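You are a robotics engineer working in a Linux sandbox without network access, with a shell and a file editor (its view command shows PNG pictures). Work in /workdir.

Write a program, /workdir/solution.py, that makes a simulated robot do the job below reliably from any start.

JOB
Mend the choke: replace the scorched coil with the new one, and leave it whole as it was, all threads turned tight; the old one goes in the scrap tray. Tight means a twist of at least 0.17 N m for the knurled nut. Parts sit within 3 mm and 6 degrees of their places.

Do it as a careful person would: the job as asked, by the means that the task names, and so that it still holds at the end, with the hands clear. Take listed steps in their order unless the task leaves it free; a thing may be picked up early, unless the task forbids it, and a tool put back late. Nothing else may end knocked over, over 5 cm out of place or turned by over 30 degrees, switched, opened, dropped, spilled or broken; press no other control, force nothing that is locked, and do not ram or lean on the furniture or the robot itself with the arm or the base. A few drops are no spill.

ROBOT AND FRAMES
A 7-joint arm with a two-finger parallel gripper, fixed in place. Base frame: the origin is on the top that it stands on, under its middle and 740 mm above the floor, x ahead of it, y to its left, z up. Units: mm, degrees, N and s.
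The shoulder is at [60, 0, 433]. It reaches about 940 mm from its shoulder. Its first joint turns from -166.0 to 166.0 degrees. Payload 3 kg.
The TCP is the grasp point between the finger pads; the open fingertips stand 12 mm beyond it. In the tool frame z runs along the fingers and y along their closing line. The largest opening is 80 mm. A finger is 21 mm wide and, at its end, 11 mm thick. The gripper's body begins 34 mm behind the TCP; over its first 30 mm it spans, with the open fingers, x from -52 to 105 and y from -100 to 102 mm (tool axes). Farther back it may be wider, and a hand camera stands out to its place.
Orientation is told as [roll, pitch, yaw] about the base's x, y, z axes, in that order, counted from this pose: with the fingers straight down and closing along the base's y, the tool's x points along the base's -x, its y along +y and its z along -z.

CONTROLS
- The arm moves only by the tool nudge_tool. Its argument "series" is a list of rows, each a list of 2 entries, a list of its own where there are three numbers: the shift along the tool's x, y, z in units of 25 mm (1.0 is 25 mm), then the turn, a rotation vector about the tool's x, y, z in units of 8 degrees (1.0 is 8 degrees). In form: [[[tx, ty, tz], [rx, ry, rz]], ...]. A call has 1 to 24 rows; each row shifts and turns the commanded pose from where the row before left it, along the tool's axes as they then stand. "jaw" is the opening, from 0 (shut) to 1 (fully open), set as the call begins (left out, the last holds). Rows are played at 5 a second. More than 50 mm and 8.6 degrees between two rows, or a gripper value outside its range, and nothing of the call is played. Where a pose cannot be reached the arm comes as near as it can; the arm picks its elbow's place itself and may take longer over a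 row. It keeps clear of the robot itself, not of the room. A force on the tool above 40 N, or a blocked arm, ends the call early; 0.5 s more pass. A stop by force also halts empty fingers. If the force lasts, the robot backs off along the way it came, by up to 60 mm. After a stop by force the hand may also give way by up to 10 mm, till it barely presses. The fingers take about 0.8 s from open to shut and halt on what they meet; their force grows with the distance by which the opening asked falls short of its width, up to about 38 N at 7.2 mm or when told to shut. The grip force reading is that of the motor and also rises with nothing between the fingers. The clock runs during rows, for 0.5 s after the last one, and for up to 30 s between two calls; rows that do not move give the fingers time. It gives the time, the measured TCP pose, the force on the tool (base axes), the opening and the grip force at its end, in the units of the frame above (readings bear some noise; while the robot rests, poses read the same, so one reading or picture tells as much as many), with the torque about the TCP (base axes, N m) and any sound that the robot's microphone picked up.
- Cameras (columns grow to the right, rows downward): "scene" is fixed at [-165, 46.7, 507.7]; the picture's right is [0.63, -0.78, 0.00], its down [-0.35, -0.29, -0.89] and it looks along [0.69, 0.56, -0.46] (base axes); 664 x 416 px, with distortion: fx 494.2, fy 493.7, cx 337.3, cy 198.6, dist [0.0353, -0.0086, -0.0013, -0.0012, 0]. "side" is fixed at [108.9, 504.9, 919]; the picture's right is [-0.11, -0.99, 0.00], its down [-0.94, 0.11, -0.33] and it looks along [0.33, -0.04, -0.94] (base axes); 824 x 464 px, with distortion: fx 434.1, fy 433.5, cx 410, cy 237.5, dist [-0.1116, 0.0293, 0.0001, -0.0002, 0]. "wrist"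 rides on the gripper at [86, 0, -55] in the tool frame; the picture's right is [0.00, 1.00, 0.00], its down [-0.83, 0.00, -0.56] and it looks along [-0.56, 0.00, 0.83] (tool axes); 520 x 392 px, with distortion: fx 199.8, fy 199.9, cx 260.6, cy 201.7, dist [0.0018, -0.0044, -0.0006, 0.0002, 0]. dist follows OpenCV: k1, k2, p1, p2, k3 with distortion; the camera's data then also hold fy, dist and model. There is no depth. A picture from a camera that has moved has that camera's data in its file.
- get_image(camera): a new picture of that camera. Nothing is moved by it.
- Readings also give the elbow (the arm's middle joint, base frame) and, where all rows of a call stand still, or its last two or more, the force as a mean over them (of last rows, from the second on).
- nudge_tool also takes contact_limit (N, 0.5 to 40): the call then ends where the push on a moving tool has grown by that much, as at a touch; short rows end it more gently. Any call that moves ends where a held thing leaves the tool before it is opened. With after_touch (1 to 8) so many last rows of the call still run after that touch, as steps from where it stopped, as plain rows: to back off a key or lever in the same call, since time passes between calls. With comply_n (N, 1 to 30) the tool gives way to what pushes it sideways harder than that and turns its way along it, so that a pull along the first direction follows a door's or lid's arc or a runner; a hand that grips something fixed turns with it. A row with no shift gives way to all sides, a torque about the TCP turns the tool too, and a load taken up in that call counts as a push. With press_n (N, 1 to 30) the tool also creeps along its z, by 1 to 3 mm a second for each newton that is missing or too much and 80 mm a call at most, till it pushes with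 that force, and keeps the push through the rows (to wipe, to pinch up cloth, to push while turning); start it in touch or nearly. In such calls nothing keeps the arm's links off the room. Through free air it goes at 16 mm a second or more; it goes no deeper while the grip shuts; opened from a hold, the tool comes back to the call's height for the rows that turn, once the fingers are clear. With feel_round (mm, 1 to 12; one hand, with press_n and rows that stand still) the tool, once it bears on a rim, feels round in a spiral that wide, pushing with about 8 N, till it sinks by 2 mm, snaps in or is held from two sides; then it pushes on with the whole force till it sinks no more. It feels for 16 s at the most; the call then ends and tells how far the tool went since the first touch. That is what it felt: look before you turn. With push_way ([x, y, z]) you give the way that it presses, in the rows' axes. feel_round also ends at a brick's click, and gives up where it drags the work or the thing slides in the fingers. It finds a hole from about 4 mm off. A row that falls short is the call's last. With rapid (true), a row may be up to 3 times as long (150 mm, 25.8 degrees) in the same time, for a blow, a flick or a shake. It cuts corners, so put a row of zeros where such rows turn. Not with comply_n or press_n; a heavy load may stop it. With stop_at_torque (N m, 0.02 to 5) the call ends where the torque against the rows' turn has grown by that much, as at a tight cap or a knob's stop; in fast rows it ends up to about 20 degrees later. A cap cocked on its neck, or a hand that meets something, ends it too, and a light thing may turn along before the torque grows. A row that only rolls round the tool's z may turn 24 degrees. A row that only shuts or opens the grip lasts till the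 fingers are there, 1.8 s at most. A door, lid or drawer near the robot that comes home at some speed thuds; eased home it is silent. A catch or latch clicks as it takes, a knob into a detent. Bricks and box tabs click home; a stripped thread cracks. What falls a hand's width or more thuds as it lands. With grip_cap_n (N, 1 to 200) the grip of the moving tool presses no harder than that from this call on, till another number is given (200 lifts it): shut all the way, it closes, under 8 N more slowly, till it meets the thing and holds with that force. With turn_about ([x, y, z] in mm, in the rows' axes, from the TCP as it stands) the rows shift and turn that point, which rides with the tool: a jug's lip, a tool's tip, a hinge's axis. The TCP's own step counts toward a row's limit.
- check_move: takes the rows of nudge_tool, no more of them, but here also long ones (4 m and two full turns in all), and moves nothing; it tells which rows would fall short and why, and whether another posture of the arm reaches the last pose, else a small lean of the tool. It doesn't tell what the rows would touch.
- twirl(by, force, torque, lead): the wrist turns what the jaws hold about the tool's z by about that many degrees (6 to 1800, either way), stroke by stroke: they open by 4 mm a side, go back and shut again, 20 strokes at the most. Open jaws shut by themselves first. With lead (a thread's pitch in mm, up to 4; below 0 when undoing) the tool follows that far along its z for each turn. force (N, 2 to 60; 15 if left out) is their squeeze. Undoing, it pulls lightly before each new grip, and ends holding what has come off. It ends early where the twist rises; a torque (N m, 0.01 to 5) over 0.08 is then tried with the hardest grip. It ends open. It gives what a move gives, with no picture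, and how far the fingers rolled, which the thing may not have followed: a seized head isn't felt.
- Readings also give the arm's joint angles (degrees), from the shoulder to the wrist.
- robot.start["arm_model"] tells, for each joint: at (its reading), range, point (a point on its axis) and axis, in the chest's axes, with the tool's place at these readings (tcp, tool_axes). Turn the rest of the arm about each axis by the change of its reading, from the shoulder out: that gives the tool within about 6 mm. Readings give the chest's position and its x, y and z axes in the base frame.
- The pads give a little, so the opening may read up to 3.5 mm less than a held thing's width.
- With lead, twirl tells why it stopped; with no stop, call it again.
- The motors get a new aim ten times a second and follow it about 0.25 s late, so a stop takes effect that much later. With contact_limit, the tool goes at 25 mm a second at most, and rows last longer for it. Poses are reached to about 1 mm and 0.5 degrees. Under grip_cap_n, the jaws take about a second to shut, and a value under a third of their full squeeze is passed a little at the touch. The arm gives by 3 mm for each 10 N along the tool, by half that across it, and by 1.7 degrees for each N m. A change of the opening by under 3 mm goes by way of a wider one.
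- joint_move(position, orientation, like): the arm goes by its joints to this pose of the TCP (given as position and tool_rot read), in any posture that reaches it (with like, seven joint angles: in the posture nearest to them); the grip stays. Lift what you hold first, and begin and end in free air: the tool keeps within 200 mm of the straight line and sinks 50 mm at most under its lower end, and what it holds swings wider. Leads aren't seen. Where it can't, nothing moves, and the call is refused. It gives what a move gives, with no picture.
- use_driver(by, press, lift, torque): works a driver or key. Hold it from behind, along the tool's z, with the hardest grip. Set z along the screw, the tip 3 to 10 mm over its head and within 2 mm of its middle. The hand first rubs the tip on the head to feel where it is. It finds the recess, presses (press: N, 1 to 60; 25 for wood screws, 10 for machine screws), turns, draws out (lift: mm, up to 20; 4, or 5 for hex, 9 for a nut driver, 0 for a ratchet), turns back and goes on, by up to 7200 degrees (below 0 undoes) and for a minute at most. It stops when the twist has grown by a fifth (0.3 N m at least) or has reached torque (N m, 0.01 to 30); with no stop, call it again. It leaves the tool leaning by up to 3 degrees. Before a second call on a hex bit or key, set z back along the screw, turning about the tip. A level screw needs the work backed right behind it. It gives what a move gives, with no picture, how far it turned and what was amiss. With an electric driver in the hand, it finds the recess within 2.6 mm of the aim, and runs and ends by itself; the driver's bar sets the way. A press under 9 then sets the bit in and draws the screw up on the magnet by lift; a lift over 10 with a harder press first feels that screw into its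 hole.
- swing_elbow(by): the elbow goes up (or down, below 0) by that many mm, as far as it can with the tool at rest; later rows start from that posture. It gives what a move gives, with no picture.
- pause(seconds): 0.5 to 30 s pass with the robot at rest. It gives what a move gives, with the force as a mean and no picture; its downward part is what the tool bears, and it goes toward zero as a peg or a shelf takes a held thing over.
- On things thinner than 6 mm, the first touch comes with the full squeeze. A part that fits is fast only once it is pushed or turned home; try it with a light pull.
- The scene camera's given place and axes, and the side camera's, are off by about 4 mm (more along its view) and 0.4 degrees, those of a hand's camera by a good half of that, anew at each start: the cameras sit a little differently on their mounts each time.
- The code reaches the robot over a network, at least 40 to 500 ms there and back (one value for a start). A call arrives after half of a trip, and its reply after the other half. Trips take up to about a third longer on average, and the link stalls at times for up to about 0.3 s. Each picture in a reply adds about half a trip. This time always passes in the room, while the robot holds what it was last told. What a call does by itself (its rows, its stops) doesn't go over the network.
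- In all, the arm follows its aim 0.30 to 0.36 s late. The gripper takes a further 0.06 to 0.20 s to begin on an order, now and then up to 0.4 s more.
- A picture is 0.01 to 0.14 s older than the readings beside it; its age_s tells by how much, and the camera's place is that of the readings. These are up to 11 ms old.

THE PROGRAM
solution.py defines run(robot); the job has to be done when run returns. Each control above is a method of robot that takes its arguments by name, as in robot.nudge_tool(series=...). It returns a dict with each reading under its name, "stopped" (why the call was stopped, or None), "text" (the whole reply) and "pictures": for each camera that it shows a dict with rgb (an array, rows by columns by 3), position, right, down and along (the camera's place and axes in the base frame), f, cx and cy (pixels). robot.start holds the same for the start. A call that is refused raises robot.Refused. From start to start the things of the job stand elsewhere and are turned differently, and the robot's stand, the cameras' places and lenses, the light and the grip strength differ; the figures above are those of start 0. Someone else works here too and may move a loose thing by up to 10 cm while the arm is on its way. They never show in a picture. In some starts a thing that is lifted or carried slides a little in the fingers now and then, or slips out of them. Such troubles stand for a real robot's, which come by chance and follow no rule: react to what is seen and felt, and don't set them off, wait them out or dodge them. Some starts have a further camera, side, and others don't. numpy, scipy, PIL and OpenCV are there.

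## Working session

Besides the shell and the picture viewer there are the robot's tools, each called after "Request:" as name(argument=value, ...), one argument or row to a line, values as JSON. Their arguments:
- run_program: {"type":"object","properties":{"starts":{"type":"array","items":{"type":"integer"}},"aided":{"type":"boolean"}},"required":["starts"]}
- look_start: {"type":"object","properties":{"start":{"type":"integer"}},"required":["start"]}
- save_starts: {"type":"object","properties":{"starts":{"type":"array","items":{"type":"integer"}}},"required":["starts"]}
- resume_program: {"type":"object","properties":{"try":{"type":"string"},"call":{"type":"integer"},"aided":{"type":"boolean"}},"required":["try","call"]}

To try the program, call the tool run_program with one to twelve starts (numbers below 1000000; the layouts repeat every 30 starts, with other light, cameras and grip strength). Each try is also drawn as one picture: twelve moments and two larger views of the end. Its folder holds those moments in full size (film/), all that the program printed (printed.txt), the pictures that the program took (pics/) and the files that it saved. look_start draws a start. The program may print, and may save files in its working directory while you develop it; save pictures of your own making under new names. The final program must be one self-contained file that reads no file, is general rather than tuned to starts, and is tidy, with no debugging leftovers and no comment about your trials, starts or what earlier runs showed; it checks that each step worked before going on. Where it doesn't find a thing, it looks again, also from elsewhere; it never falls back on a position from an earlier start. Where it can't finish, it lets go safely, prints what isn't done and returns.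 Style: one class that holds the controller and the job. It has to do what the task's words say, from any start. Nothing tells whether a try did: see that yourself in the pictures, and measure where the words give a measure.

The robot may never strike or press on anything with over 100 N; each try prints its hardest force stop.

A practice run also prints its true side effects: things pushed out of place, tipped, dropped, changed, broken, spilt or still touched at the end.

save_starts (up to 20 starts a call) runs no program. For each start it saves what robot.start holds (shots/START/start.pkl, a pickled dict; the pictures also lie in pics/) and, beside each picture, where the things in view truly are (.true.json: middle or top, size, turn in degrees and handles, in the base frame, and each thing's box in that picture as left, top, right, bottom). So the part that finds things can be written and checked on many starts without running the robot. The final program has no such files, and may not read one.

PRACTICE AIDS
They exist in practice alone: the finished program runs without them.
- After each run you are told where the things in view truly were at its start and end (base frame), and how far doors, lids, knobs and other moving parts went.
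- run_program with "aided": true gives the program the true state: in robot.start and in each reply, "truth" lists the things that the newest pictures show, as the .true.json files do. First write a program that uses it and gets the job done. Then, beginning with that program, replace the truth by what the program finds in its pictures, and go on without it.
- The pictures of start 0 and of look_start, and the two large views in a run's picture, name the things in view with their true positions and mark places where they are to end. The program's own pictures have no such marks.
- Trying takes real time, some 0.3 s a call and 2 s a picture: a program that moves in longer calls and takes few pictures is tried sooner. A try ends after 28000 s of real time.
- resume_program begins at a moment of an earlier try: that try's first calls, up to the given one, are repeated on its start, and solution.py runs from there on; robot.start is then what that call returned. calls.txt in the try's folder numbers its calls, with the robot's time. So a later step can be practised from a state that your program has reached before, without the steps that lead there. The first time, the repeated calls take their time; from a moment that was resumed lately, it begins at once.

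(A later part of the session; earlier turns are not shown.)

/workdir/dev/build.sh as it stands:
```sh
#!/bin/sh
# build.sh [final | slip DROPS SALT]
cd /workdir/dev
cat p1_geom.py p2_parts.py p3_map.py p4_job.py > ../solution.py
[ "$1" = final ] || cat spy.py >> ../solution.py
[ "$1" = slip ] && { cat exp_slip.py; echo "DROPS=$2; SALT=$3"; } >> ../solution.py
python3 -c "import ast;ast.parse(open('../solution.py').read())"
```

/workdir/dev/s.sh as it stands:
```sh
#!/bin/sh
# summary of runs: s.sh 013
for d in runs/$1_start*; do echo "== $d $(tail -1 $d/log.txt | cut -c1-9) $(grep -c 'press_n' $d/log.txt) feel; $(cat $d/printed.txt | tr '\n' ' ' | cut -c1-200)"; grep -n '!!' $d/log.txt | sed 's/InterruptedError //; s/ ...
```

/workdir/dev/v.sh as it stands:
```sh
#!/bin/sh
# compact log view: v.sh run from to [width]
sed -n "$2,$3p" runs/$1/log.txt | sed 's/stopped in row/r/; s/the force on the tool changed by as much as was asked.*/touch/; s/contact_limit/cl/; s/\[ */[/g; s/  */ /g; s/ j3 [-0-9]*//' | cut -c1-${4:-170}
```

```bash
cd /workdir; sed -n 860,1140p dev/p4_job.py; cat dev/p3_map.py dev/p2_parts.py
```

```text
        if part.round:
            pose = frame(spot(pose), grasp.pose[:3, :3])
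        change = pose @ inverse(grasp.pose)
        if apart(spot(pose), spot(grasp.pose)) > 12 or abs(heading(change)) > 8:
            raise Setback(f"the {part.name} had moved")
        grasp.hand, grasp.pose = change @ grasp.hand, pose

    def pick_up(self, part):
        grasp = self.plan_grasp(part)
        if grasp is None:
            self.drag(part)
        self.travel(raised(grasp.hand, 85), jaw=min((grasp.width + 14) / 80, 1))
        if part.place == "bench":
            self.look_closely(part, grasp)
        part.place = "lost"
        part.tried.append(grasp.hand)
        self.close_on(part, grasp.hand, part.height if grasp.kind == "rough" else grasp.width, grasp.width)
        self.take(part, grasp.hand, grasp.pose)
        self.held_as_usual = grasp.kind == "usual"
        if not self.move(raised(self.aim, 25), 5, contact_limit=15):
            self.release("lost")
            raise Setback(f"the {part.name} is caught")
        part.tried.pop()

    def take_up(self, part):
        """Get a part into the fingers, wherever it is."""
        if part.place == "lost":
            self.hunt(part)
        if part.place == "seat":
            self.unscrew(part) if part.threaded else self.lift_off(part)
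        elif part.place != "hand":
            self.pick_up(part)

    def set_down(self, foot, yaw):
        """Lower the held part until it stands; True if that is at the expected height."""
        goal = standing(self.held, self.in_hand, foot, yaw)
        if self.aim[2, 3] > goal[2, 3] + 50:
            self.glide(raised(goal, 42), step=20)
        return self.lower(raised(goal, -8), 17) and abs(self.foot_height() - foot[2]) < 10

    def set_aside(self):
        """Stand the held part on the bench.  After a makeshift grip that is a setback, since the
        part has to be looked at and taken anew."""
        part = self.held
        reliefs = [(np.inf, self.booked(part))]
        if part.park is None or self.parking_costs(
                part, self.in_hand, spot(part.park)[None], heading(part.park), reliefs)[0] > 150:
            self.plan_parking(part, self.in_hand, spot(self.aim), [self.yaw()])
        foot, yaw = spot(part.park), heading(part.park)
        try:
            self.carry(standing(part, self.in_hand, foot, yaw))
            if not self.set_down(foot, yaw):
                raise Setback(f"the bench is not clear for the {part.name}")
        except Setback:
            if self.held:
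                part.park = None
                self.shunned.append(foot)
            raise
        if not self.held_as_usual:
            self.release("lost")
            raise Setback(f"the {part.name} needs a new grip")
        self.release("bench")
        part.pose = upright(at_height(spot(part.pose), 0), heading(part.pose))

    def is_down(self):
        """Whether the held part is on its seat.  One that seems a little high may only have slid
        in the fingers, which a picture tells."""
        part, seat = self.held, self.seat_of(self.held)
        high = self.foot_height() - seat[2, 3]
        if not 3 < high < 10:
            return abs(high) <= 3
        views = [self.look()]
        down, up = (fit(views, placed(part.solids), pose, (1, 1, 0.7, 0, 0, 0.3), self.scene(), spans=(4, 2.5))
                    for pose in (seat, lifted_to(seat, part.entry)))
        return down.score > max(up.score, 0.3)

    def insert(self):
        """Put the held part over its posts and down on its seat."""
        part = self.held
        part.off = THREAD * part.threaded
        foot = spot(self.seat_of(part))
        yaw = min(self.seat_yaws(part), key=lambda yaw: abs(yaw - self.yaw()))
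        self.carry(standing(part, self.in_hand, foot, yaw))
        for along, across, twist in ATTEMPTS[:3 if part.round else None]:
            goal = standing(part, self.in_hand, foot + ray(yaw) * along + ray(yaw + 90) * across, yaw + twist)
            entry = raised(goal, part.entry - foot[2])
            self.glide(raised(entry, 10), step=10)
            self.home_in(raised(entry, 10))
            touched = self.lower(raised(entry, -4), 10, force=2, fine=1)
            if not touched or self.foot_height() < part.entry - 2.5:
                touched = self.lower(raised(goal, -8), 15, force=6)
            if not touched:
                break
            if part.round and self.foot_height() > foot[2] + 3:
                self.play([self.aim] * 2, press_n=8, feel_round=4)
            if self.is_down():
                return
            self.glide(lifted_to(self.aim, entry[2, 3] + 10), step=5)
        self.set_aside()
        self.study_choke()
        raise Setback(f"the {part.name} does not go over its posts")

    def turn_nut(self, nut, turns):
        """Run the gripped nut down by so many turns, taking a new grip where the wrist's range ends."""
        goal = nut.off - turns
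        while nut.off > goal + 0.01:
            low, high = bearing(spot(self.aim)) + np.array(ROLL_RANGE)
            by = min((nut.off - goal) * 360, high - low)
            if self.yaw() - low < by - 1:
                self.roll(30 * ((high - self.yaw() + 1) // 30), jaw=(nut.width + 12) / 80)
                by = min(by, self.yaw() - low + 1)
            before = self.yaw()
            self.roll(-by, lead=-by / 360, jaw=0)
            if abs(self.reading["opening"] - nut.width) > 3 or before - self.yaw() < 1:
                raise Setback("the fingers lost the nut")
            nut.off -= (before - self.yaw()) / 360

    def creep(self, nut, twist):
        """Turn the gripped nut on in small steps until it has twice resisted with this twist, or
        until the pads only slip on it."""
        felt = [0.0]
        while sum(np.array(felt) > twist) < 2 and sum(np.array(felt) > 0.21) < 14:
            if len(felt) > 150:
                raise RuntimeError("a nut does not get tight")
            if self.yaw() - bearing(spot(self.aim)) < ROLL_RANGE[0] + 8:
                self.roll(270, lead=-0.5, jaw=(nut.width + 12) / 80)
                self.set_jaw(0)
            step = 7 if felt[-1] < 0.1 else 3
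            self.roll(-step)
            nut.off = max(nut.off - step / 360, 0)
            felt.append(self.reading["torque"][2])

    # ------------------------------------------------------------------------------------- job

    def persist(self, step, *arguments):
        """Each step starts from whatever state it finds, so after a setback it is simply redone."""
        for _ in range(20):
            try:
                return step(*arguments)
            except Setback as setback:
                reason = setback
                self.back_off()
        raise RuntimeError(reason)

    def back_off(self):
        """Open the empty fingers and lift them clear; untwist the wrist if it has turned over."""
        with suppress(Setback):
            if not self.held:
                self.set_jaw(max(self.reading["opening"] + 14, 40))
            self.rise(OVER_CHOKE + 20)
            if abs(self.reading["joint angles"][4]) > 120:
                self.rise(390)
                self.swing(around(410, bearing(spot(self.aim)), 390))

    def fetch(self, part):
        """Get a part into the fingers in the usual way, with a new grip if need be."""
        self.take_up(part)
        if not self.held_as_usual:
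            self.set_aside()

    def take_off(self, part):
        self.take_up(part)
        self.set_aside()

    def scrap(self, coil):
        self.fetch(coil)
        for _ in range(3):
            middle = spot(self.tray.pose)
            foot = around(np.clip(300, radius(middle), radius(middle) + 18), bearing(middle), 4)
            relief = spread(self.relief(self.tray), 15)
            hands = [reachable(standing(coil, self.in_hand, foot, yaw)) for yaw in self.yaw() + np.arange(0, 360, 15)
                     if roll_left(foot, yaw) > 10]
            hand = min(hands, key=lambda hand: abs(yaw_of(hand) - self.yaw())
                       + 20 * max(overlap(relief, apply(hand, underside(58, 10))), 0))
            self.carry(hand, floor=70)
            if not self.see(self.tray, [self.look()], middle, 130):
                self.set_aside()
                self.see(self.tray, self.look_over(middle, OVER_ALL), middle, 300)
                raise Setback("the tray had moved")
            if apart(spot(self.tray.pose), middle) < 6:
                if not self.set_down(foot, yaw_of(hand)):
                    raise Setback("the coil did not reach the tray's floor")
                self.release("tray")
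                self.rise(110)
                if self.weigh_up(coil, [self.look()], coil.pose, (4, 4, 3, 0, 0, 0)).score < 0.3:
                    coil.place = "lost"
                    raise Setback("the coil does not stand in the tray")
                coil.park = None
                return
        raise Setback("the tray does not stay in its place")

    def put_on(self, part):
        if part.place == "lost":
            self.hunt(part)
        if part.place == "seat" and not part.threaded:
            return
        self.fetch(part)
        self.insert()
        if part.threaded:
            part.place, self.held = "seat", None
            self.turn_nut(part, THREAD - 0.3)
            if not self.nut_is_fast():
                self.take(part, self.tool(), self.tool() @ inverse(part.grip))
                raise Setback("the nut has not caught its thread")
            self.set_jaw(part.width + 14)
        else:
            self.release("seat")
            self.rise(160)
            if not self.on_seat(part, [self.look()]):
                part.place = "lost"
                raise Setback(f"the {part.name} is not on its seat")
        part.park = None

    def tighten(self, nut, twist):
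        self.reach_for_seated(nut, self.seat_yaws(nut)[0])
        self.creep(nut, twist)
        self.set_jaw(nut.width + 14)

    def steps(self):
        """The job, step by step; each is named before it is done."""
        yield "finding the choke, the new coil and the tray"
        self.persist(self.survey)
        leg = self.scorched_leg(self.persist(self.study_choke))
        self.bench, self.free = map_bench(self.views, self.scene(), spot(self.choke))
        old_coil, ring = self.coils[leg], self.rings[leg]
        old_coil.name, self.new_coil.seat = "scorched coil", old_coil.seat
        yield "bringing both nuts within reach"
        self.persist(self.bring_in_reach)
        for part in (*self.bars, ring, *self.nuts):
            self.plan_parking(part, inverse(part.grip), spot(self.seat_of(part)), self.seat_yaws(part))
        for part in (*self.nuts, *self.bars, ring):
            yield f"taking off the {part.name}"
            self.persist(self.take_off, part)
        yield "putting the scorched coil in the tray"
        self.persist(self.scrap, old_coil)
        self.persist(self.study_choke)
        for part in (self.new_coil, ring, *reversed(self.bars), *self.nuts):
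            yield f"putting on the {part.name}"
            self.persist(self.put_on, part)
        yield "tightening the nuts"
        first, second = self.nuts
        for nut, twist in ((second, 0.12), (first, TIGHT), (second, TIGHT), (first, TIGHT - 0.04)):
            self.persist(self.tighten, nut, twist)
        yield "sliding the choke back to its place"
        self.persist(self.slide_back)

    def let_go(self):
        """Put down what is held, on the spot if it will go nowhere else, and lift the fingers clear."""
        for _ in range(3):
            with suppress(Setback, RuntimeError):
                if self.held:
                    self.set_aside()
            self.back_off()
        if self.held:
            self.lower(lifted_to(self.aim, 12), 30)
            self.release("lost")
        self.rise(260)

    def run(self):
        doing = None
        try:
            for doing in self.steps():
                pass
            print("The choke is mended and the scorched coil is in the tray.")
        except (RuntimeError, self.robot.Refused) as trouble:
            print(f"Not done: {doing}, and all that follows it: {trouble}.")
        try:
            self.persist(self.let_go)
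        except (RuntimeError, self.robot.Refused) as trouble:
            print(f"The hand could not be put safely away: {trouble}.")


def run(robot):
    ChokeRepair(robot).run()


# ----------------------------------------------------------------------------------- bench map

CELL = 5.0
GRID = plan_grid((0, 0), 1000, CELL)


def cells(points):
    """Column and row in GRID of each point."""
    index = ((np.asarray(points)[..., :2] - GRID[0, 0, :2]) / CELL).round().astype(np.int32)
    return index.clip(0, len(GRID) - 1)


def look_up(plan, points):
    index = cells(points)
    return plan[index[..., 1], index[..., 0]]


def patch(pose, length, width, ahead=0.0):
    """Points that fill a rectangle in a pose's frame, its middle that far along x."""
    x, y = np.meshgrid(np.linspace(-length / 2, length / 2, int(length / 3) + 2) + ahead,
                       np.linspace(-width / 2, width / 2, int(width / 3) + 2))
    return apply(pose, np.c_[x.ravel(), y.ravel(), np.zeros(x.size)])


def stamp(points):
    plan = np.zeros(GRID.shape[:2], bool)
    index = cells(points)
    plan[index[:, 1], index[:, 0]] = True
    return plan


def room(blocked):
    """How far each cell is from the nearest blocked one."""
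    return cv2.distanceTransform((~blocked).astype(np.uint8), cv2.DIST_L2, 5) * CELL


def closed(plan, gap):
    return room(room(plan) > gap) > gap


def relief_of(body):
    """How high a body stands on each cell."""
    relief = np.zeros(GRID.shape[:2], np.float32)
    for pose, solid in body:
        points = apply(pose, solid.edges[:, :3])
        index = cells(points)
        top = float(points[:, 2].max() - solid.hollow)
        relief = np.maximum(relief, cv2.fillConvexPoly(0 * relief, cv2.convexHull(index), top))
        np.maximum.at(relief, (index[:, 1], index[:, 0]), points[:, 2])
    return relief


def spread(relief, by):
    size = 2 * round(by / CELL) + 1
    return cv2.dilate(relief, cv2.getStructuringElement(cv2.MORPH_ELLIPSE, (size, size)))


def overlap(relief, points):
    """How far a set of points has to rise to be clear of the relief."""
    return (look_up(relief, points) - points[..., 2]).max(-1)


def ground_in(view, seeds, body):
    """Three masks of a picture: bare bench or floor (wide smooth areas of about the seed points'
    colour), what the known body covers, and sharp edges."""
    covered = np.zeros_like(view.clear)
    for pose, solid in body:
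        where = project(view, apply(pose, solid.edges[:, :3]))
        where = where[(where != -99).all(1)]
        if len(where):
            cv2.fillConvexPoly(covered, cv2.convexHull(where.round().astype(np.int32)), 1)
    covered = cv2.dilate(covered, np.ones((9, 9), np.uint8))
    tone = np.log(view.image + 20)
    fine = cv2.GaussianBlur(tone, (0, 0), 0.7) - cv2.GaussianBlur(tone, (0, 0), 4)
    slope = sum(cv2.Sobel(fine, cv2.CV_32F, *order, scale=1 / 8) ** 2 for order in ((1, 0), (0, 1)))
    slope = np.sqrt(slope.mean(2))
    smooth = cv2.erode(((slope < 0.016) & (view.clear > covered)).astype(np.uint8), np.ones((3, 3)))
    _, labels, stats, _ = cv2.connectedComponentsWithStats(smooth, connectivity=4)
    where = project(view, seeds)
    tones = sample(tone, where)[sample(smooth, where, cv2.INTER_NEAREST, cv2.BORDER_CONSTANT) > 0]
    if len(tones) < 20:
        return None
    bare, off = np.zeros_like(covered), tone - np.median(tones, axis=0)
    for label in 1 + np.flatnonzero(stats[1:, cv2.CC_STAT_AREA] > 800):
        typical = np.median(off[labels == label], axis=0)
        if np.ptp(typical) < 0.16 and -0.4 < typical.mean() < 0.32 - 2 * np.ptp(typical):
            bare[labels == label] = 1
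    bare[off.mean(2) < -0.55] = 0
    return cv2.dilate(bare, np.ones((5, 5))), covered, (slope > 0.011).astype(np.uint8)


def inside_rim(rim, inside):
    """The cells on the same side as a point of each long straight line in the rim."""
    result = None
    for _ in range(3):
        lines = cv2.HoughLines(rim.astype(np.uint8), 1, np.pi / 720, 45)
        if lines is None:
            break
        reach, angle = lines[0, 0]
        side = (GRID - GRID[0, 0]) @ ray(np.degrees(angle)) - reach * CELL
        side *= np.sign(look_up(side, inside))
        rim = rim & (np.abs(side) > 4 * CELL)
        result = side > 0 if result is None else result & (side > 0)
    return result


def map_bench(views, body, inside):
    """Where the bench can take a part, and where nothing but the known body stands up from it.
    A place in the air is free if a picture shows bare ground, or that body, behind it.  A plain
    wall looks the same, so the bench is trusted only near the body."""
    distance = room(relief_of(body) > 0)
    seeds = GRID[(distance > 10) & (distance < 30)]
    counts = np.zeros(GRID.shape[:2] + (3,))
    through = {40: np.zeros(GRID.shape[:2], bool), 85: np.zeros(GRID.shape[:2], bool)}
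    for view in views:
        masks = ground_in(view, seeds, body)
        if masks is None:
            continue
        bare, covered, sharp = masks
        open_to_view = view.clear > covered
        shown = np.dstack([bare, sharp & open_to_view, open_to_view])
        eye = spot(view.camera)
        steep = np.linalg.norm(GRID - at_height(eye, 0), axis=2, keepdims=True) < 1.5 * eye[2]
        counts += steep * sample(shown, project(view, GRID), cv2.INTER_NEAREST, cv2.BORDER_CONSTANT)
        for height, free in through.items():
            where = project(view, GRID + UP * height)
            free |= sample(bare | covered, where, cv2.INTER_NEAREST, cv2.BORDER_CONSTANT) > 0
    bare, sharp = (counts[..., i] / np.maximum(counts[..., 2], 1) for i in (0, 1))
    bench = closed((bare > 0.45) | (distance < 18), 10)
    within = inside_rim((sharp > 0.55) & (cv2.blur(sharp, (13, 13)) < 0.42) & bench, inside)
    bench &= distance < 70 if within is None else within & (distance < 220)
    labels = cv2.connectedComponents(bench.astype(np.uint8), connectivity=4)[1]
    return labels == look_up(labels, inside), closed(through[40] & through[85], 10)


# --------------------------------------------------------------------------------------- parts

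FINGERS_DOWN = np.diag([-1.0, 1.0, -1.0])
LEGS = (-60.0, 0.0, 60.0)
STUDS = (-102.0, 102.0)
CORE = [block(240, 84, 0, 8), block(150, 26, 8, 22),
        *(drum(5.5, 8, 113, x) for x in STUDS), *(drum(20, 22, 67, x) for x in LEGS),
        *(drum(4.8, 67, 88, x) for x in (LEGS[0], LEGS[2]))]
TRAY = [block(120, 120, 0, 30, corner=4, rim=5, hollow=26)]
NUT = [drum(24.2, 8, 20, bore=7), drum(14, 0, 8, bore=7)]
CLAMP = [block(226, 23.8, 0, 10, corner=5, holes=(102, 8))]
INSULATOR = [block(150, 22, 0, 10, corner=1.5, holes=(60, 7))]
YOKE = [block(150, 26, 0, 14, holes=(60, 7))]
RING = [drum(34, 0, 11, bore=24)]
COIL = [drum(44, 0, 34, bore=23.4)]


def part(name, solids, size, grip, seat, entry, tint):
    """size is length, width and height, grip the TCP's height over the foot, seat the foot's x
    and z in the choke, entry the foot's height as the holes meet their posts, and tint a test of
    the top's red, green and blue.  The long bar is held off its middle, so that the camera sees
    one of its holes.  place is "seat", "hand", "bench", "tray", "astray" or "lost"."""
    length, width, height = size
    across = np.linspace(-0.3, 0.3, 15) * length * (length != width)
    face = np.c_[across, np.zeros(15), np.full(15, height)]
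    if length == width:
        face += ray(np.arange(15) * 24) * 0.42 * width
    return Record(name=name, solids=solids, length=length, width=width, height=height,
                  round=length == width, threaded=solids is NUT, tint=tint, face=face,
                  points=np.vstack([solid.edges[:, :3] for solid in solids]),
                  waist=UP * (solids[0].low + solids[0].high) / 2,
                  grip=frame([-12 * (length > 200), 0, grip], FINGERS_DOWN),
                  seat=np.array([seat[0], 0.0, seat[1]]), entry=entry,
                  place="seat", pose=None, park=None, facing=None, off=0.0, tried=[])


def nut_on(stud):
    return part("knurled nut", NUT, (24.2, 24.2, 20), 15.5, (stud, 101), 113,
                lambda r, g, b: (g > 1.15 * b) & (r - g < 1.2 * (g - b)))


def coil_on(leg, name):
    return part(name, COIL, (44, 44, 34), 36, (leg, 22), 67,
                lambda r, g, b: (r > 1.4 * b) & (g > 1.25 * b))


def ring_on(leg):
    return part("spacer ring", RING, (34, 34, 11), 13.5, (leg, 56), 67,
                lambda r, g, b: (r < 1.25 * g) & (g < 1.55 * b))


def bars():
    """From the top down."""
    return [
        part("clamp bar", CLAMP, (226, 24, 10), 13.5, (0, 91), 113, lambda r, g, b: r < 1.3 * b),
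        part("insulating bar", INSULATOR, (150, 22, 10), 13.5, (0, 81), 88,
             lambda r, g, b: r > 1.2 * g),
        part("iron yoke", YOKE, (150, 26, 14), 14, (0, 67), 88, lambda r, g, b: r < 1.12 * g),
    ]


def scrap_tray():
    return part("scrap tray", TRAY, (120, 120.1, 30), 0, (0, 0), 0, lambda r, g, b: r > 1.25 * g)


def alike(part, pose):
    """The poses that a part's symmetry makes the same as this one."""
    if part.round and 10 < tilt(pose) < 170:
        pose = pose @ upright(UP * 0, np.degrees(np.arctan2(pose[2, 1], pose[2, 0])))
    sides = [pose] if part.threaded else [pose, pivoted(pose, part.waist, [0, 180, 0])]
    return [side @ upright(UP * 0, spin) for side in sides
            for spin in range(0, 360, 15 if part.round else 180)]


def attitudes(part):
    """The ways a part may come to rest, with its waist over the origin, and the yaws that differ."""
    if part.round:
        leans = [([0, pitch, 0], range(0, 360, 20) if pitch % 180 else [0])
                 for pitch in range(0, 181 if part.threaded else 91, 18)]
    else:
        leans = [([roll, 0, 0], range(0, 180, 3)) for roll in (0, 22, 90, -22)]
        leans += [([0, pitch, 0], range(0, 360, 3)) for pitch in (5, 12, 22)]
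    poses = [(frame(UP * 0, turn(lean)) @ frame(-part.waist), yaws) for lean, yaws in leans]
    return [(raised(pose, -apply(pose, part.points)[:, 2].min()), yaws) for pose, yaws in poses]
```

```bash
cd /workdir; dev/build.sh final; dev/s.sh 023 12 | cut -c1-150; cat dev/spy.py dev/exp_slip.py
```

```text
== runs/023_start0 cpu 121.9 2 feel; The choke is mended and the scorched coil is in the tray. 
117: !! the knurled nut slipped out of the fingers
150: !! the knurled nut needs a new grip
221: !! the knurled nut slipped out of the fingers
498: !! the clamp bar had moved
== runs/023_start1 cpu 943.7 20 feel; Not done: putting on the iron yoke, and all that follows it: the bench is not clear for the iron yoke. 
166: !! the iron yoke slipped out of the fingers
197: !! the fingers cannot get round the iron yoke
228: !! the fingers cannot get round the iron yoke
259: !! the fingers cannot get round the iron yoke
292: !! the fingers cannot get round the iron yoke
325: !! the fingers cannot get round the iron yoke
356: !! the fingers cannot get round the iron yoke
389: !! the fingers cannot get round the iron yoke
422: !! the fingers cannot get round the iron yoke
454: !! the fingers cannot get round the iron yoke
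487: !! the fingers cannot get round the iron yoke
520: !! the fingers cannot get round the iron yoke
== runs/023_start10 cpu 123.1 0 feel; The choke is mended and the scorched coil is in the tray. 
267: !! the new coil slipped out of the fingers
354: !! the iron yoke slipped out of the fingers
== runs/023_start12 cpu 243.4 3 feel; The choke is mended and the scorched coil is in the tray. 
245: !! the scorched coil slipped out of the fingers
421: !! the clamp bar slipped out of the fingers
467: !! the fingers cannot get round the clamp bar
== runs/023_start19 cpu 234.2 4 feel; The choke is mended and the scorched coil is in the tray. 
168: !! the iron yoke slipped out of the fingers
201: !! the fingers cannot get round the iron yoke
238: !! the iron yoke needs a new grip
346: !! the new coil slipped out of the fingers
380: !! the new coil needs a new grip
437: !! the fingers did not close on the spacer ring
524: !! the insulating bar had moved
== runs/023_start2 cpu 357.9 2 feel; The choke is mended and the scorched coil is in the tray. 
137: !! the clamp bar slipped out of the fingers
185: !! the insulating bar slipped out of the fingers
223: !! the insulating bar slipped out of the fingers
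273: !! the iron yoke slipped out of the fingers
318: !! the fingers cannot get round the iron yoke
496: !! the insulating bar had moved
520: !! the insulating bar needs a new grip
606: !! the knurled nut slipped out of the fingers
642: !! the knurled nut needs a new grip
678: !! the knurled nut needs a new grip
712: !! the knurled nut needs a new grip
== runs/023_start27 cpu 535.5 2 feel; The choke is mended and the scorched coil is in the tray. 
159: !! the clamp bar slipped out of the fingers
192: !! the fingers cannot get round the clamp bar
225: !! the fingers cannot get round the clamp bar
264: !! the clamp bar needs a new grip
295: !! the fingers did not close on the clamp bar
339: !! the clamp bar slipped out of the fingers
378: !! the clamp bar needs a new grip
464: !! the spacer ring slipped out of the fingers
549: !! the new coil slipped out of the fingers
748: !! the knurled nut slipped out of the fingers
783: !! the knurled nut needs a new grip
== runs/023_start3 cpu 1038. 8 feel; Not done: putting on the knurled nut, and all that follows it: the arm was stopped on its way. 
268: !! the new coil slipped out of the fingers
359: !! the iron yoke slipped out of the fingers
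443: !! the insulating bar slipped out of the fingers
489: !! the fingers cannot get round the insulating bar
520: !! the fingers cannot get round the insulating bar
551: !! the fingers cannot get round the insulating bar
582: !! the fingers cannot get round the insulating bar
615: !! the fingers cannot get round the insulating bar
655: !! the insulating bar needs a new grip
743: !! the knurled nut slipped out of the fingers
775: !! the fingers cannot get round the knurled nut
807: !! the fingers cannot get round the knurled nut
== runs/023_start4 cpu 71.51 0 feel; Not done: taking off the iron yoke, and all that follows it: there is no room on the bench for the iron yoke. 
200: !! the iron yoke slipped out of the fingers
235: !! RuntimeError there is no room on the bench for the iron yoke
239: !! RuntimeError there is no room on the bench for the iron yoke
244: !! RuntimeError there is no room on the bench for the iron yoke
248: !! RuntimeError there is no room on the bench for the iron yoke
== runs/023_start5 cpu 268.7 4 feel; The choke is mended and the scorched coil is in the tray. 
231: !! the scorched coil slipped out of the fingers
261: !! the scorched coil slipped out of the fingers
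407: !! the insulating bar slipped out of the fingers
483: !! the clamp bar slipped out of the fingers
516: !! the fingers cannot get round the clamp bar
== runs/023_start7 cpu 358.2 6 feel; Not done: putting the scorched coil in the tray, and all that follows it: the arm was stopped on its way. 
165: !! the iron yoke slipped out of the fingers
198: !! the fingers cannot get round the iron yoke
243: !! the fingers cannot get round the iron yoke
275: !! the fingers cannot get round the iron yoke
344: !! the coil did not reach the tray's floor
352: !! the scorched coil slipped out of the fingers
396: !! the fingers cannot get round the scorched coil
426: !! the fingers cannot get round the scorched coil
459: !! the fingers cannot get round the scorched coil
486: !! the arm was stopped on its way
495: !! the arm was stopped on its way
504: !! the arm was stopped on its way
== runs/023_start8 cpu 1067. 3 feel; Not done: putting on the clamp bar, and all that follows it: the clamp bar needs a new grip. 
151: !! the insulating bar slipped out of the fingers
379: !! the iron yoke does not go over its posts
452: !! the clamp bar slipped out of the fingers
485: !! the fingers cannot get round the clamp bar
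526: !! the clamp bar needs a new grip
560: !! the clamp bar slipped out of the fingers
598: !! the clamp bar needs a new grip
634: !! the clamp bar slipped out of the fingers
668: !! the clamp bar needs a new grip
705: !! the clamp bar needs a new grip
743: !! the clamp bar needs a new grip
780: !! the clamp bar needs a new grip


# ======== DEV ONLY ========
import pickle, time, traceback, functools
np.set_printoptions(suppress=True,precision=1,linewidth=250)
_f=None; _log=[]; _depth=[0]; _job=[None]; _truth={}
def say(*a): print(' '*_depth[0]+' '.join(map(str,a)),file=_f,flush=True)
class Spy:
    def __init__(s,r): s._r=r; s.start=r.start; s.Refused=r.Refused; s.n=0; s.last=r.start
    def __getattr__(s,name):
        def call(**k):
            s.n+=1; r=getattr(s._r,name)(**k)
            for t in r.get('truth',[]):
                if 'centre' in t: _truth.setdefault(s.n,[]).append(t)
            if name=='get_image':
                j=_job[0]
                _log.append({'n':s.n,**{k:v for k,v in s.last.items() if k not in('pictures','truth','text')},'truth':r.get('truth',[]),'mount':j.mount.copy(),'choke':j.choke,'held':j.held and j.held.name,'in_hand':j.in_hand,'parts':[(p.name,p.place,p.pose,p.off) for p in j.parts]})
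                say('#%d look'%s.n); return r
            s.last=r; s.note=(name,k); return r
        return call
def _d(x):
    if isinstance(x,Record): return getattr(x,'name','view')
    if isinstance(x,np.ndarray) and x.shape==(4,4): return f'<{spot(x)} {heading(x):.1f}>'
    if isinstance(x,float): return f'{x:.2f}'
    if isinstance(x,(list,tuple)): return '['+','.join(_d(y) for y in x[:6])+']'
    return str(x)
def _err(name,pose):
    if not _truth: return ''
    T=[t for n in range(_job[0].robot.n-6*(name!='choke core'),_job[0].robot.n+1)[::-1] for t in _truth.get(n,[]) if t['name']==name]
    if not T: return 'unseen'
    t=min(T,key=lambda t:np.linalg.norm(np.array(t['centre'])-spot(pose)))
    c=apply(pose,[0,0,t['size'][2]/2])
    return f"ERR {c-t['centre']} yaw {wrap(heading(pose)-t['yaw'],180):.1f} tilt {t['tilt']}"
def _trace(name):
    f=getattr(ChokeRepair,name)
    def g(self,*a,**k):
        say('>',name,*map(_d,a)); _depth[0]+=1
        try: r=f(self,*a,**k)
        except Exception as e:
            if not hasattr(e,'_seen'): e._seen=1; say('!!',type(e).__name__,e)
            raise
        finally: _depth[0]-=1
        if name=='search_choke': say('  =',r and _d(r.pose),r and _err('choke core',r.pose),_sc)
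        elif name=='see': say('  =',r,r and _d(a[0].pose),r and _err(a[0].name,a[0].pose),_sc)
        elif name in('on_seat','is_down'): say('  =',r,_sc)
        elif name=='plan_grasp': say('  =',r and (spot(r.hand),round(yaw_of(r.hand)),lean_of(r.hand),r.kind,round(r.price),round(r.width),round(righting(inverse(r.hand)@r.pose)[1])))
        elif name=='locate': say('  =',[(round(merit(f),2),spot(f.pose).round().tolist(),round(tilt(f.pose))) for f in r])
        elif name=='hunt': say('  =',a[0].place,apply(inverse(self.choke),spot(a[0].pose)),round(tilt(a[0].pose)),_err(a[0].name,a[0].pose))
        elif name=='plan_drag': say('  =',spot(r.hand),lean_of(r.hand),r.shift,'push' if r.gap else 'top')
        elif name=='plan_parking': say('  =',_d(a[0].park))
        elif name=='study_choke': say('  =',_d(self.choke),_err('choke core',self.choke),_sc)
        elif name=='bring_in_reach': np.savez_compressed('map.npz',bench=self.bench,free=self.free)
        elif r is not None and name!='reach_for_seated': say('  =',_d(r))
        _sc.clear()
        return r
    setattr(ChokeRepair,name,g)
_sc=[]; _lf=[0]; _fit=fit; _col=colour_at
def fit(*a,**k):
    r=_lf[0]=_fit(*a,**k); _sc.append((round(r.score,2),r.count)); return r
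def colour_at(*a):
    r=_col(*a); _sc.append('/'.join('%d'%x for x in r)); return r
_play=ChokeRepair.play
def _p(self,poses,**k):
    want=poses[-1]
    try: return _play(self,poses,**k)
    finally:
        l=self.reading; T=self.tool()
        std=('clock','position','tool_rot','force','torque','opening','gripper_force','joint angles','elbow','joints allow','chest','mean force')
        ex=[x for x in l['text'].split('\n') if x and not x.startswith(std)]
        say(f"#{self.robot.n} {l['clock']:.0f}s n{len(poses)}",spot(T),round(self.yaw(),1),'e',spot(T)-spot(want),(T[:3,:3]@turn_between(want[:3,:3],T[:3,:3])),'F',np.array(l.get('mean force',l['force'])),'T%.2f'%l['torque'][2],'op',l['opening'],'j3',round(l['joint angles'][2]),' '.join(f'{a}={_d(b)}' for a,b in k.items()),('STOP '+l['stopped']) if l['stopped'] else '',*ex)
ChokeRepair.play=_p
for _n in 'survey study_choke scorched_leg first_bearing swing bring_in_reach search_choke see on_seat is_down plan_grasp haul drag plan_drag locate hunt plan_parking plan_slide slide take_off scrap put_on tighten unscrew lift_off pick_up set_aside insert turn_nut creep back_off let_go'.split():
    if hasattr(ChokeRepair,_n): _trace(_n)
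def run(robot):
    global _f
    _f=open('log.txt','w'); t=time.process_time()
    j=_job[0]=ChokeRepair(Spy(robot))
    try: j.run()
    except Exception: say(traceback.format_exc()); print(traceback.format_exc()[-600:])
    finally: pickle.dump(_log,open('log.pkl','wb')); say('cpu',time.process_time()-t)

# ---- practice only: let some parts fall on their way, to exercise the recovery
_carry=ChokeRepair.carry; _n=[0]; _R=[None]
def _c(self,goal,floor=30):
    if _R[0] is None:
        _R[0]=np.random.default_rng(int(abs(self.robot.start['position'][0])*10)+SALT); _R.append(set(_R[0].choice(16,DROPS,replace=False).tolist()))
    rng=_R[0]
    if not self.held_as_usual: return _carry(self,goal,floor)
    _n[0]+=1
    if _n[0]-1 not in _R[1]: return _carry(self,goal,floor)
    got=[]; self.sweep=lambda poses,**k: got.extend(poses); _carry(self,goal,floor); del self.sweep
    k=int(rng.integers(1,max(2,len(got)-1))); self.sweep(got[:k])
    say('INDUCED',self.held.name,apply(inverse(self.choke),spot(self.tool()@self.in_hand)))
    self.play(got[k:k+2] or [self.aim],jaw=(self.held_width+5)/80); self.set_jaw(0); self.check_hold()
    raise Setback('induced drop did not happen')
ChokeRepair.carry=_c
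```

```bash
cd /workdir; dev/v.sh 023_start3 985 1075 190
```

```text
 > locate knurled nut [view,view,view,view] [579.4 -25.5 0. ] 350
 = [(0.41, [445.0, 313.0, 16.0], 92), (0.33, [587.0, -112.0, 20.0], 89), (0.31, [558.0, -62.0, 42.0], 84)]
 #665 1876s n7 [458.6 316.2 163.7] -46.8 e [-1.4 1.2 -1.3] [-0.1 0. -0. ] F [-0.8 -0.2 -0.2] T0.03 op 79.9 jaw=1 
 #666 look
 #667 1879s n4 [460.2 315.2 164.3] 43.2 e [0.7 -0.2 -0.3] [-0.2 0.1 0.4] F [0.2 0.5 0.7] T-0.03 op 79.9 
 #668 1880s n1 [460. 315.6 165.6] 43.2 e [0. 0.6 0.6] [-0.2 0.1 0.1] F [-0.3 -0.1 0.8] T0.00 op 79.9 jaw=1 
 #669 look
 #670 1882s n4 [460.8 315.2 165.5] 133.2 e [0.8 0. 0.3] [0.2 -0. -0. ] F [-0.1 0. -0.4] T0.00 op 79.9 
 #671 1884s n1 [460.8 315.2 165.5] 133.2 e [0.8 0.2 0.5] [0.1 -0. -0. ] F [-0.5 0.6 0.6] T0.01 op 79.9 jaw=1 
 #672 look
 #673 1886s n4 [460.8 315.3 165.5] 223.2 e [0.6 0.3 0.4] [0.2 0.1 0.2] F [-0.3 -0.9 0.6] T0.03 op 79.9 
 #674 1888s n1 [460.7 315.4 165.4] 223.2 e [0.7 0.4 0.4] [0.2 0.1 -0.1] F [-0.4 -0.3 0. ] T-0.01 op 79.9 jaw=1 
 #675 look
 > locate knurled nut [view,view,view,view] [458.6 315. 15.4] 30
 = [(0.33, [459.0, 325.0, 15.0], 103)]
 #676 1902s n4 [431.6 140.6 164.4] 205.7 e [1.6 0.6 -0.6] [0.1 -0.2 -0.2] F [-0.2 -0.5 -0.1] T-0.01 op 79.9 jaw=1 
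 #677 look
 #678 1904s n4 [431.1 140.2 164.9] 115.7 e [0.8 0.1 0. ] [0.2 0.1 -0.2] F [-0.3 0.3 0.3] T-0.01 op 79.9 
 #679 1905s n1 [429.8 139.6 164.9] 115.7 e [-0.2 -0.4 -0.1] [0.2 0.1 0.2] F [-0.2 -0.5 -0.4] T0.01 op 79.9 jaw=1 
 #680 look
 #681 1908s n4 [429.4 139.8 164.5] 25.7 e [-0.6 -0.1 -0.5] [0.2 -0.2 -0.2] F [0.2 0.1 0.6] T0.01 op 79.9 
 #682 1909s n1 [429.5 139.6 164.6] 25.7 e [-0.5 -0.4 -0.4] [0.2 -0.2 0.2] F [0. -0.2 0.4] T-0.01 op 79.9 jaw=1 
 #683 look
 #684 1912s n4 [429.9 140. 165. ] -64.3 e [-0. 0.1 0.1] [-0.2 -0.1 -0.1] F [-0.1 0.7 -0.1] T-0.01 op 79.9 
 #685 1913s n1 [429.9 140.1 164.9] -64.3 e [-0.1 0.1 -0.1] [-0.2 -0.1 -0. ] F [0.1 -0.1 0.1] T0.00 op 79.9 jaw=1 
 #686 look
 > locate knurled nut [view,view,view,view] [576.2 -121.2 20.4] 30
 = [(0.45, [622.0, -167.0, 8.0], 62), (0.44, [608.0, -154.0, 5.0], 63)]
 = astray [-342.3 -451.8 7. ] 62 ERR [152.9 -490.4 -1.4] yaw -8.5 tilt 90
 > pick_up knurled nut
 > plan_grasp knurled nut
 = None
 > drag knurled nut
 > plan_drag knurled nut
 = [615.2 -175.6 42.4] [0. 45. -0.] [49.5 34. 0. ] top
 #687 1932s n4 [429.7 139.9 164.8] 15.0 e [-0.3 -0.1 -0.2] [0.1 -0.1 0.2] F [0.5 0.4 -0.6] T-0.02 op 79.9 
 #688 1935s n9 [552.9 -72.9 152. ] 14.6 e [-62.3 102.7 7. ] [3.5 -14.8 -0.2] F [-4.6 2.9 1.3] T-0.11 op 0.0 jaw=0 STOP r 8: the force on the tool passed its limit at 40 N (the readings are f
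 !! InterruptedError the arm was stopped on its way
> back_off
 #689 1937s n2 [552.9 -73.2 151.8] 14.6 e [0. -0.3 -0.2] [-0.2 -0.2 -0.1] F [-0.2 0.2 0.1] T0.01 op 40.1 jaw=0.50 stops so far: 1, the hardest at 40 N
 #690 1938s n1 [552.1 -71.6 165.7] 14.6 e [-0.8 1.3 0.7] [0.5 0.4 -0. ] F [1.1 0. -0.2] T-0.02 op 40.1 stops so far: 1, the hardest at 40 N
> put_on knurled nut
 > hunt knurled nut
 #691 1940s n4 [552.9 -71.7 165.5] -64.3 e [0.6 0.2 -0.1] [-0.1 0.2 -0.2] F [-0.6 0.2 0. ] T0.01 op 40.1 stops so far: 1, the hardest at 40 N
 #692 1943s n6 [430.3 139.1 166.3] -64.3 e [0.3 -0.9 1.3] [0.1 0.4 -0.2] F [0.2 -0.5 0.8] T-0.01 op 80.0 jaw=1 stops so far: 1, the hardest at 40 N
 #693 look
 #694 1945s n4 [430.4 140. 165.1] 25.7 e [0.3 0.4 -0.5] [0. 0.2 0.2] F [-0.1 0.2 -0.3] T0.00 op 80.0 stops so far: 1, the hardest at 40 N
 #695 1947s n1 [430.3 140.1 165.1] 25.7 e [0.3 0.1 0.1] [-0.1 -0.2 0.2] F [-0.7 0.5 -0.2] T-0.01 op 80.0 jaw=1 stops so far: 1, the hardest at 40 N
 #696 look
 #697 1949s n4 [430.5 140.9 164.5] 115.7 e [0.4 0.9 -0.5] [0.1 -0.1 0.4] F [0.3 -0.6 0.6] T-0.02 op 80.0 stops so far: 1, the hardest at 40 N
 #698 1950s n1 [430.5 140.9 164.4] 115.7 e [0.5 0.9 -0.6] [0.1 -0.2 -0. ] F [0.1 -0.3 -0.4] T-0.04 op 80.0 jaw=1 stops so far: 1, the hardest at 40 N
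 #699 look
 #700 1953s n4 [430.6 140.6 164.5] 205.7 e [0.5 0.4 -0.4] [-0. 0.3 0.3] F [-0.4 0.2 1. ] T0.00 op 80.0 stops so far: 1, the hardest at 40 N
 #701 1954s n1 [430.7 140.4 165. ] 205.7 e [0.7 0.4 0. ] [0.1 0.2 -0. ] F [0.2 0. -0.2] T0.00 op 80.0 jaw=1 stops so far: 1, the hardest at 40 N
 #702 look
 > locate knurled nut [view,view,view,view] [613.3 -175.8 13.5] 140
 = [(0.46, [608.0, -156.0, 5.0], 64), (0.41, [597.0, -143.0, 5.0], 62)]
 = astray [-345.8 -434.6 7.4] 64 ERR [138.8 -479.5 -1.2] yaw -60.9 tilt 90
 > pick_up knurled nut
 > plan_grasp knurled nut
 = None
 > drag knurled nut
 > plan_drag knurled nut
 = [602.3 -167.1 41.7] [0. 45. -0.] [79.9 -4.1 0. ] top
 #703 1975s n8 [430. 139.7 164.3] 30.0 e [-0.1 -0.4 -0.7] [0.1 0. -0.1] F [0.2 -0.5 0.3] T0.00 op 80.0 stops so far: 1, the hardest at 40 N
 #704 1977s n8 [555.5 -80.8 151.1] 30.2 e [-46.8 86.3 6.1] [6. -11.1 0.4] F [-3. 3. 2.5] T0.09 op 0.3 jaw=0 STOP r 8: the force on the tool passed its limit at 40 N (the readings are from af
 !! InterruptedError the arm was stopped on its way
> back_off
 #705 1979s n2 [555.7 -79.8 151.1] 30.2 e [0.2 1. 0. ] [0.2 -0. -0.3] F [-2.5 2.6 1.5] T0.11 op 39.7 jaw=0.50 stops so far: 2, the hardest at 40 N
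 #706 1980s n1 [554.8 -80. 164.1] 30.2 e [-0.7 0.8 -0.9] [0.5 0.4 -0.2] F [-2. 1.3 -1.3] T0.02 op 39.7 stops so far: 2, the hardest at 40 N
> put_on knurled nut
 > hunt knurled nut
 #707 1982s n4 [555.5 -80.1 164.5] -64.3 e [0.6 0.1 0.2] [-0. 0.2 -0.2] F [-1.3 -0.3 0.1] T-0.02 op 39.7 stops so far: 2, the hardest at 40 N
 #708 1985s n6 [431.2 139.3 165.8] -64.3 e [1.2 -0.7 0.8] [0.1 0. -0.1] F [-1. 0.4 0.5] T0.03 op 79.9 jaw=1 stops so far: 2, the hardest at 40 N
 #709 look
 #710 1987s n4 [430.8 140.6 165.6] 25.7 e [0.2 1. 0.2] [-0. 0.2 0.4] F [0.6 0. -0.2] T0.00 op 79.9 stops so far: 2, the hardest at 40 N
 #711 1988s n1 [430.9 140.5 165.6] 25.7 e [0.9 0.5 0.6] [-0.1 0.2 -0. ] F [0.5 -0.2 0. ] T0.02 op 79.9 jaw=1 stops so far: 2, the hardest at 40 N
 #712 look
 #713 1991s n4 [430.4 140.6 165.6] 115.7 e [0.1 0.4 0.4] [-0. 0. 0.4] F [0.7 -0.3 -1.1] T0.01 op 79.9 stops so far: 2, the hardest at 40 N
 #714 1992s n1 [430.2 140.8 165.6] 115.7 e [0.2 0.8 0.6] [0. -0. -0.] F [-1.1 1. 0.1] T0.01 op 79.9 jaw=1 stops so far: 2, the hardest at 40 N
 #715 look
 #716 1995s n4 [430.5 141.3 165.3] 205.7 e [0.4 1.1 0.1] [0.2 -0.2 0.4] F [-0.5 0.6 -0.1] T0.01 op 79.9 stops so far: 2, the hardest at 40 N
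 #717 1997s n1 [430.1 140.8 165. ] 205.7 e [0.1 0.8 0. ] [0.3 -0.1 -0. ] F [-0.2 0.7 -0.7] T-0.03 op 79.9 jaw=1 stops so far: 2, the hardest at 40 N
 #718 look
 > locate knurled nut [view,view,view,view] [599.1 -164.9 13.5] 140
 = [(0.48, [613.0, -160.0, 4.0], 64), (0.47, [612.0, -158.0, 5.0], 64), (0.32, [482.0, -126.0, 6.0], 43)]
 = astray [-345. -440.3 7.4] 64 ERR [143.1 -483.3 -1.2] yaw -60.8 tilt 90
 > pick_up knurled nut
 > plan_grasp knurled nut
 = None
 > drag knurled nut
```

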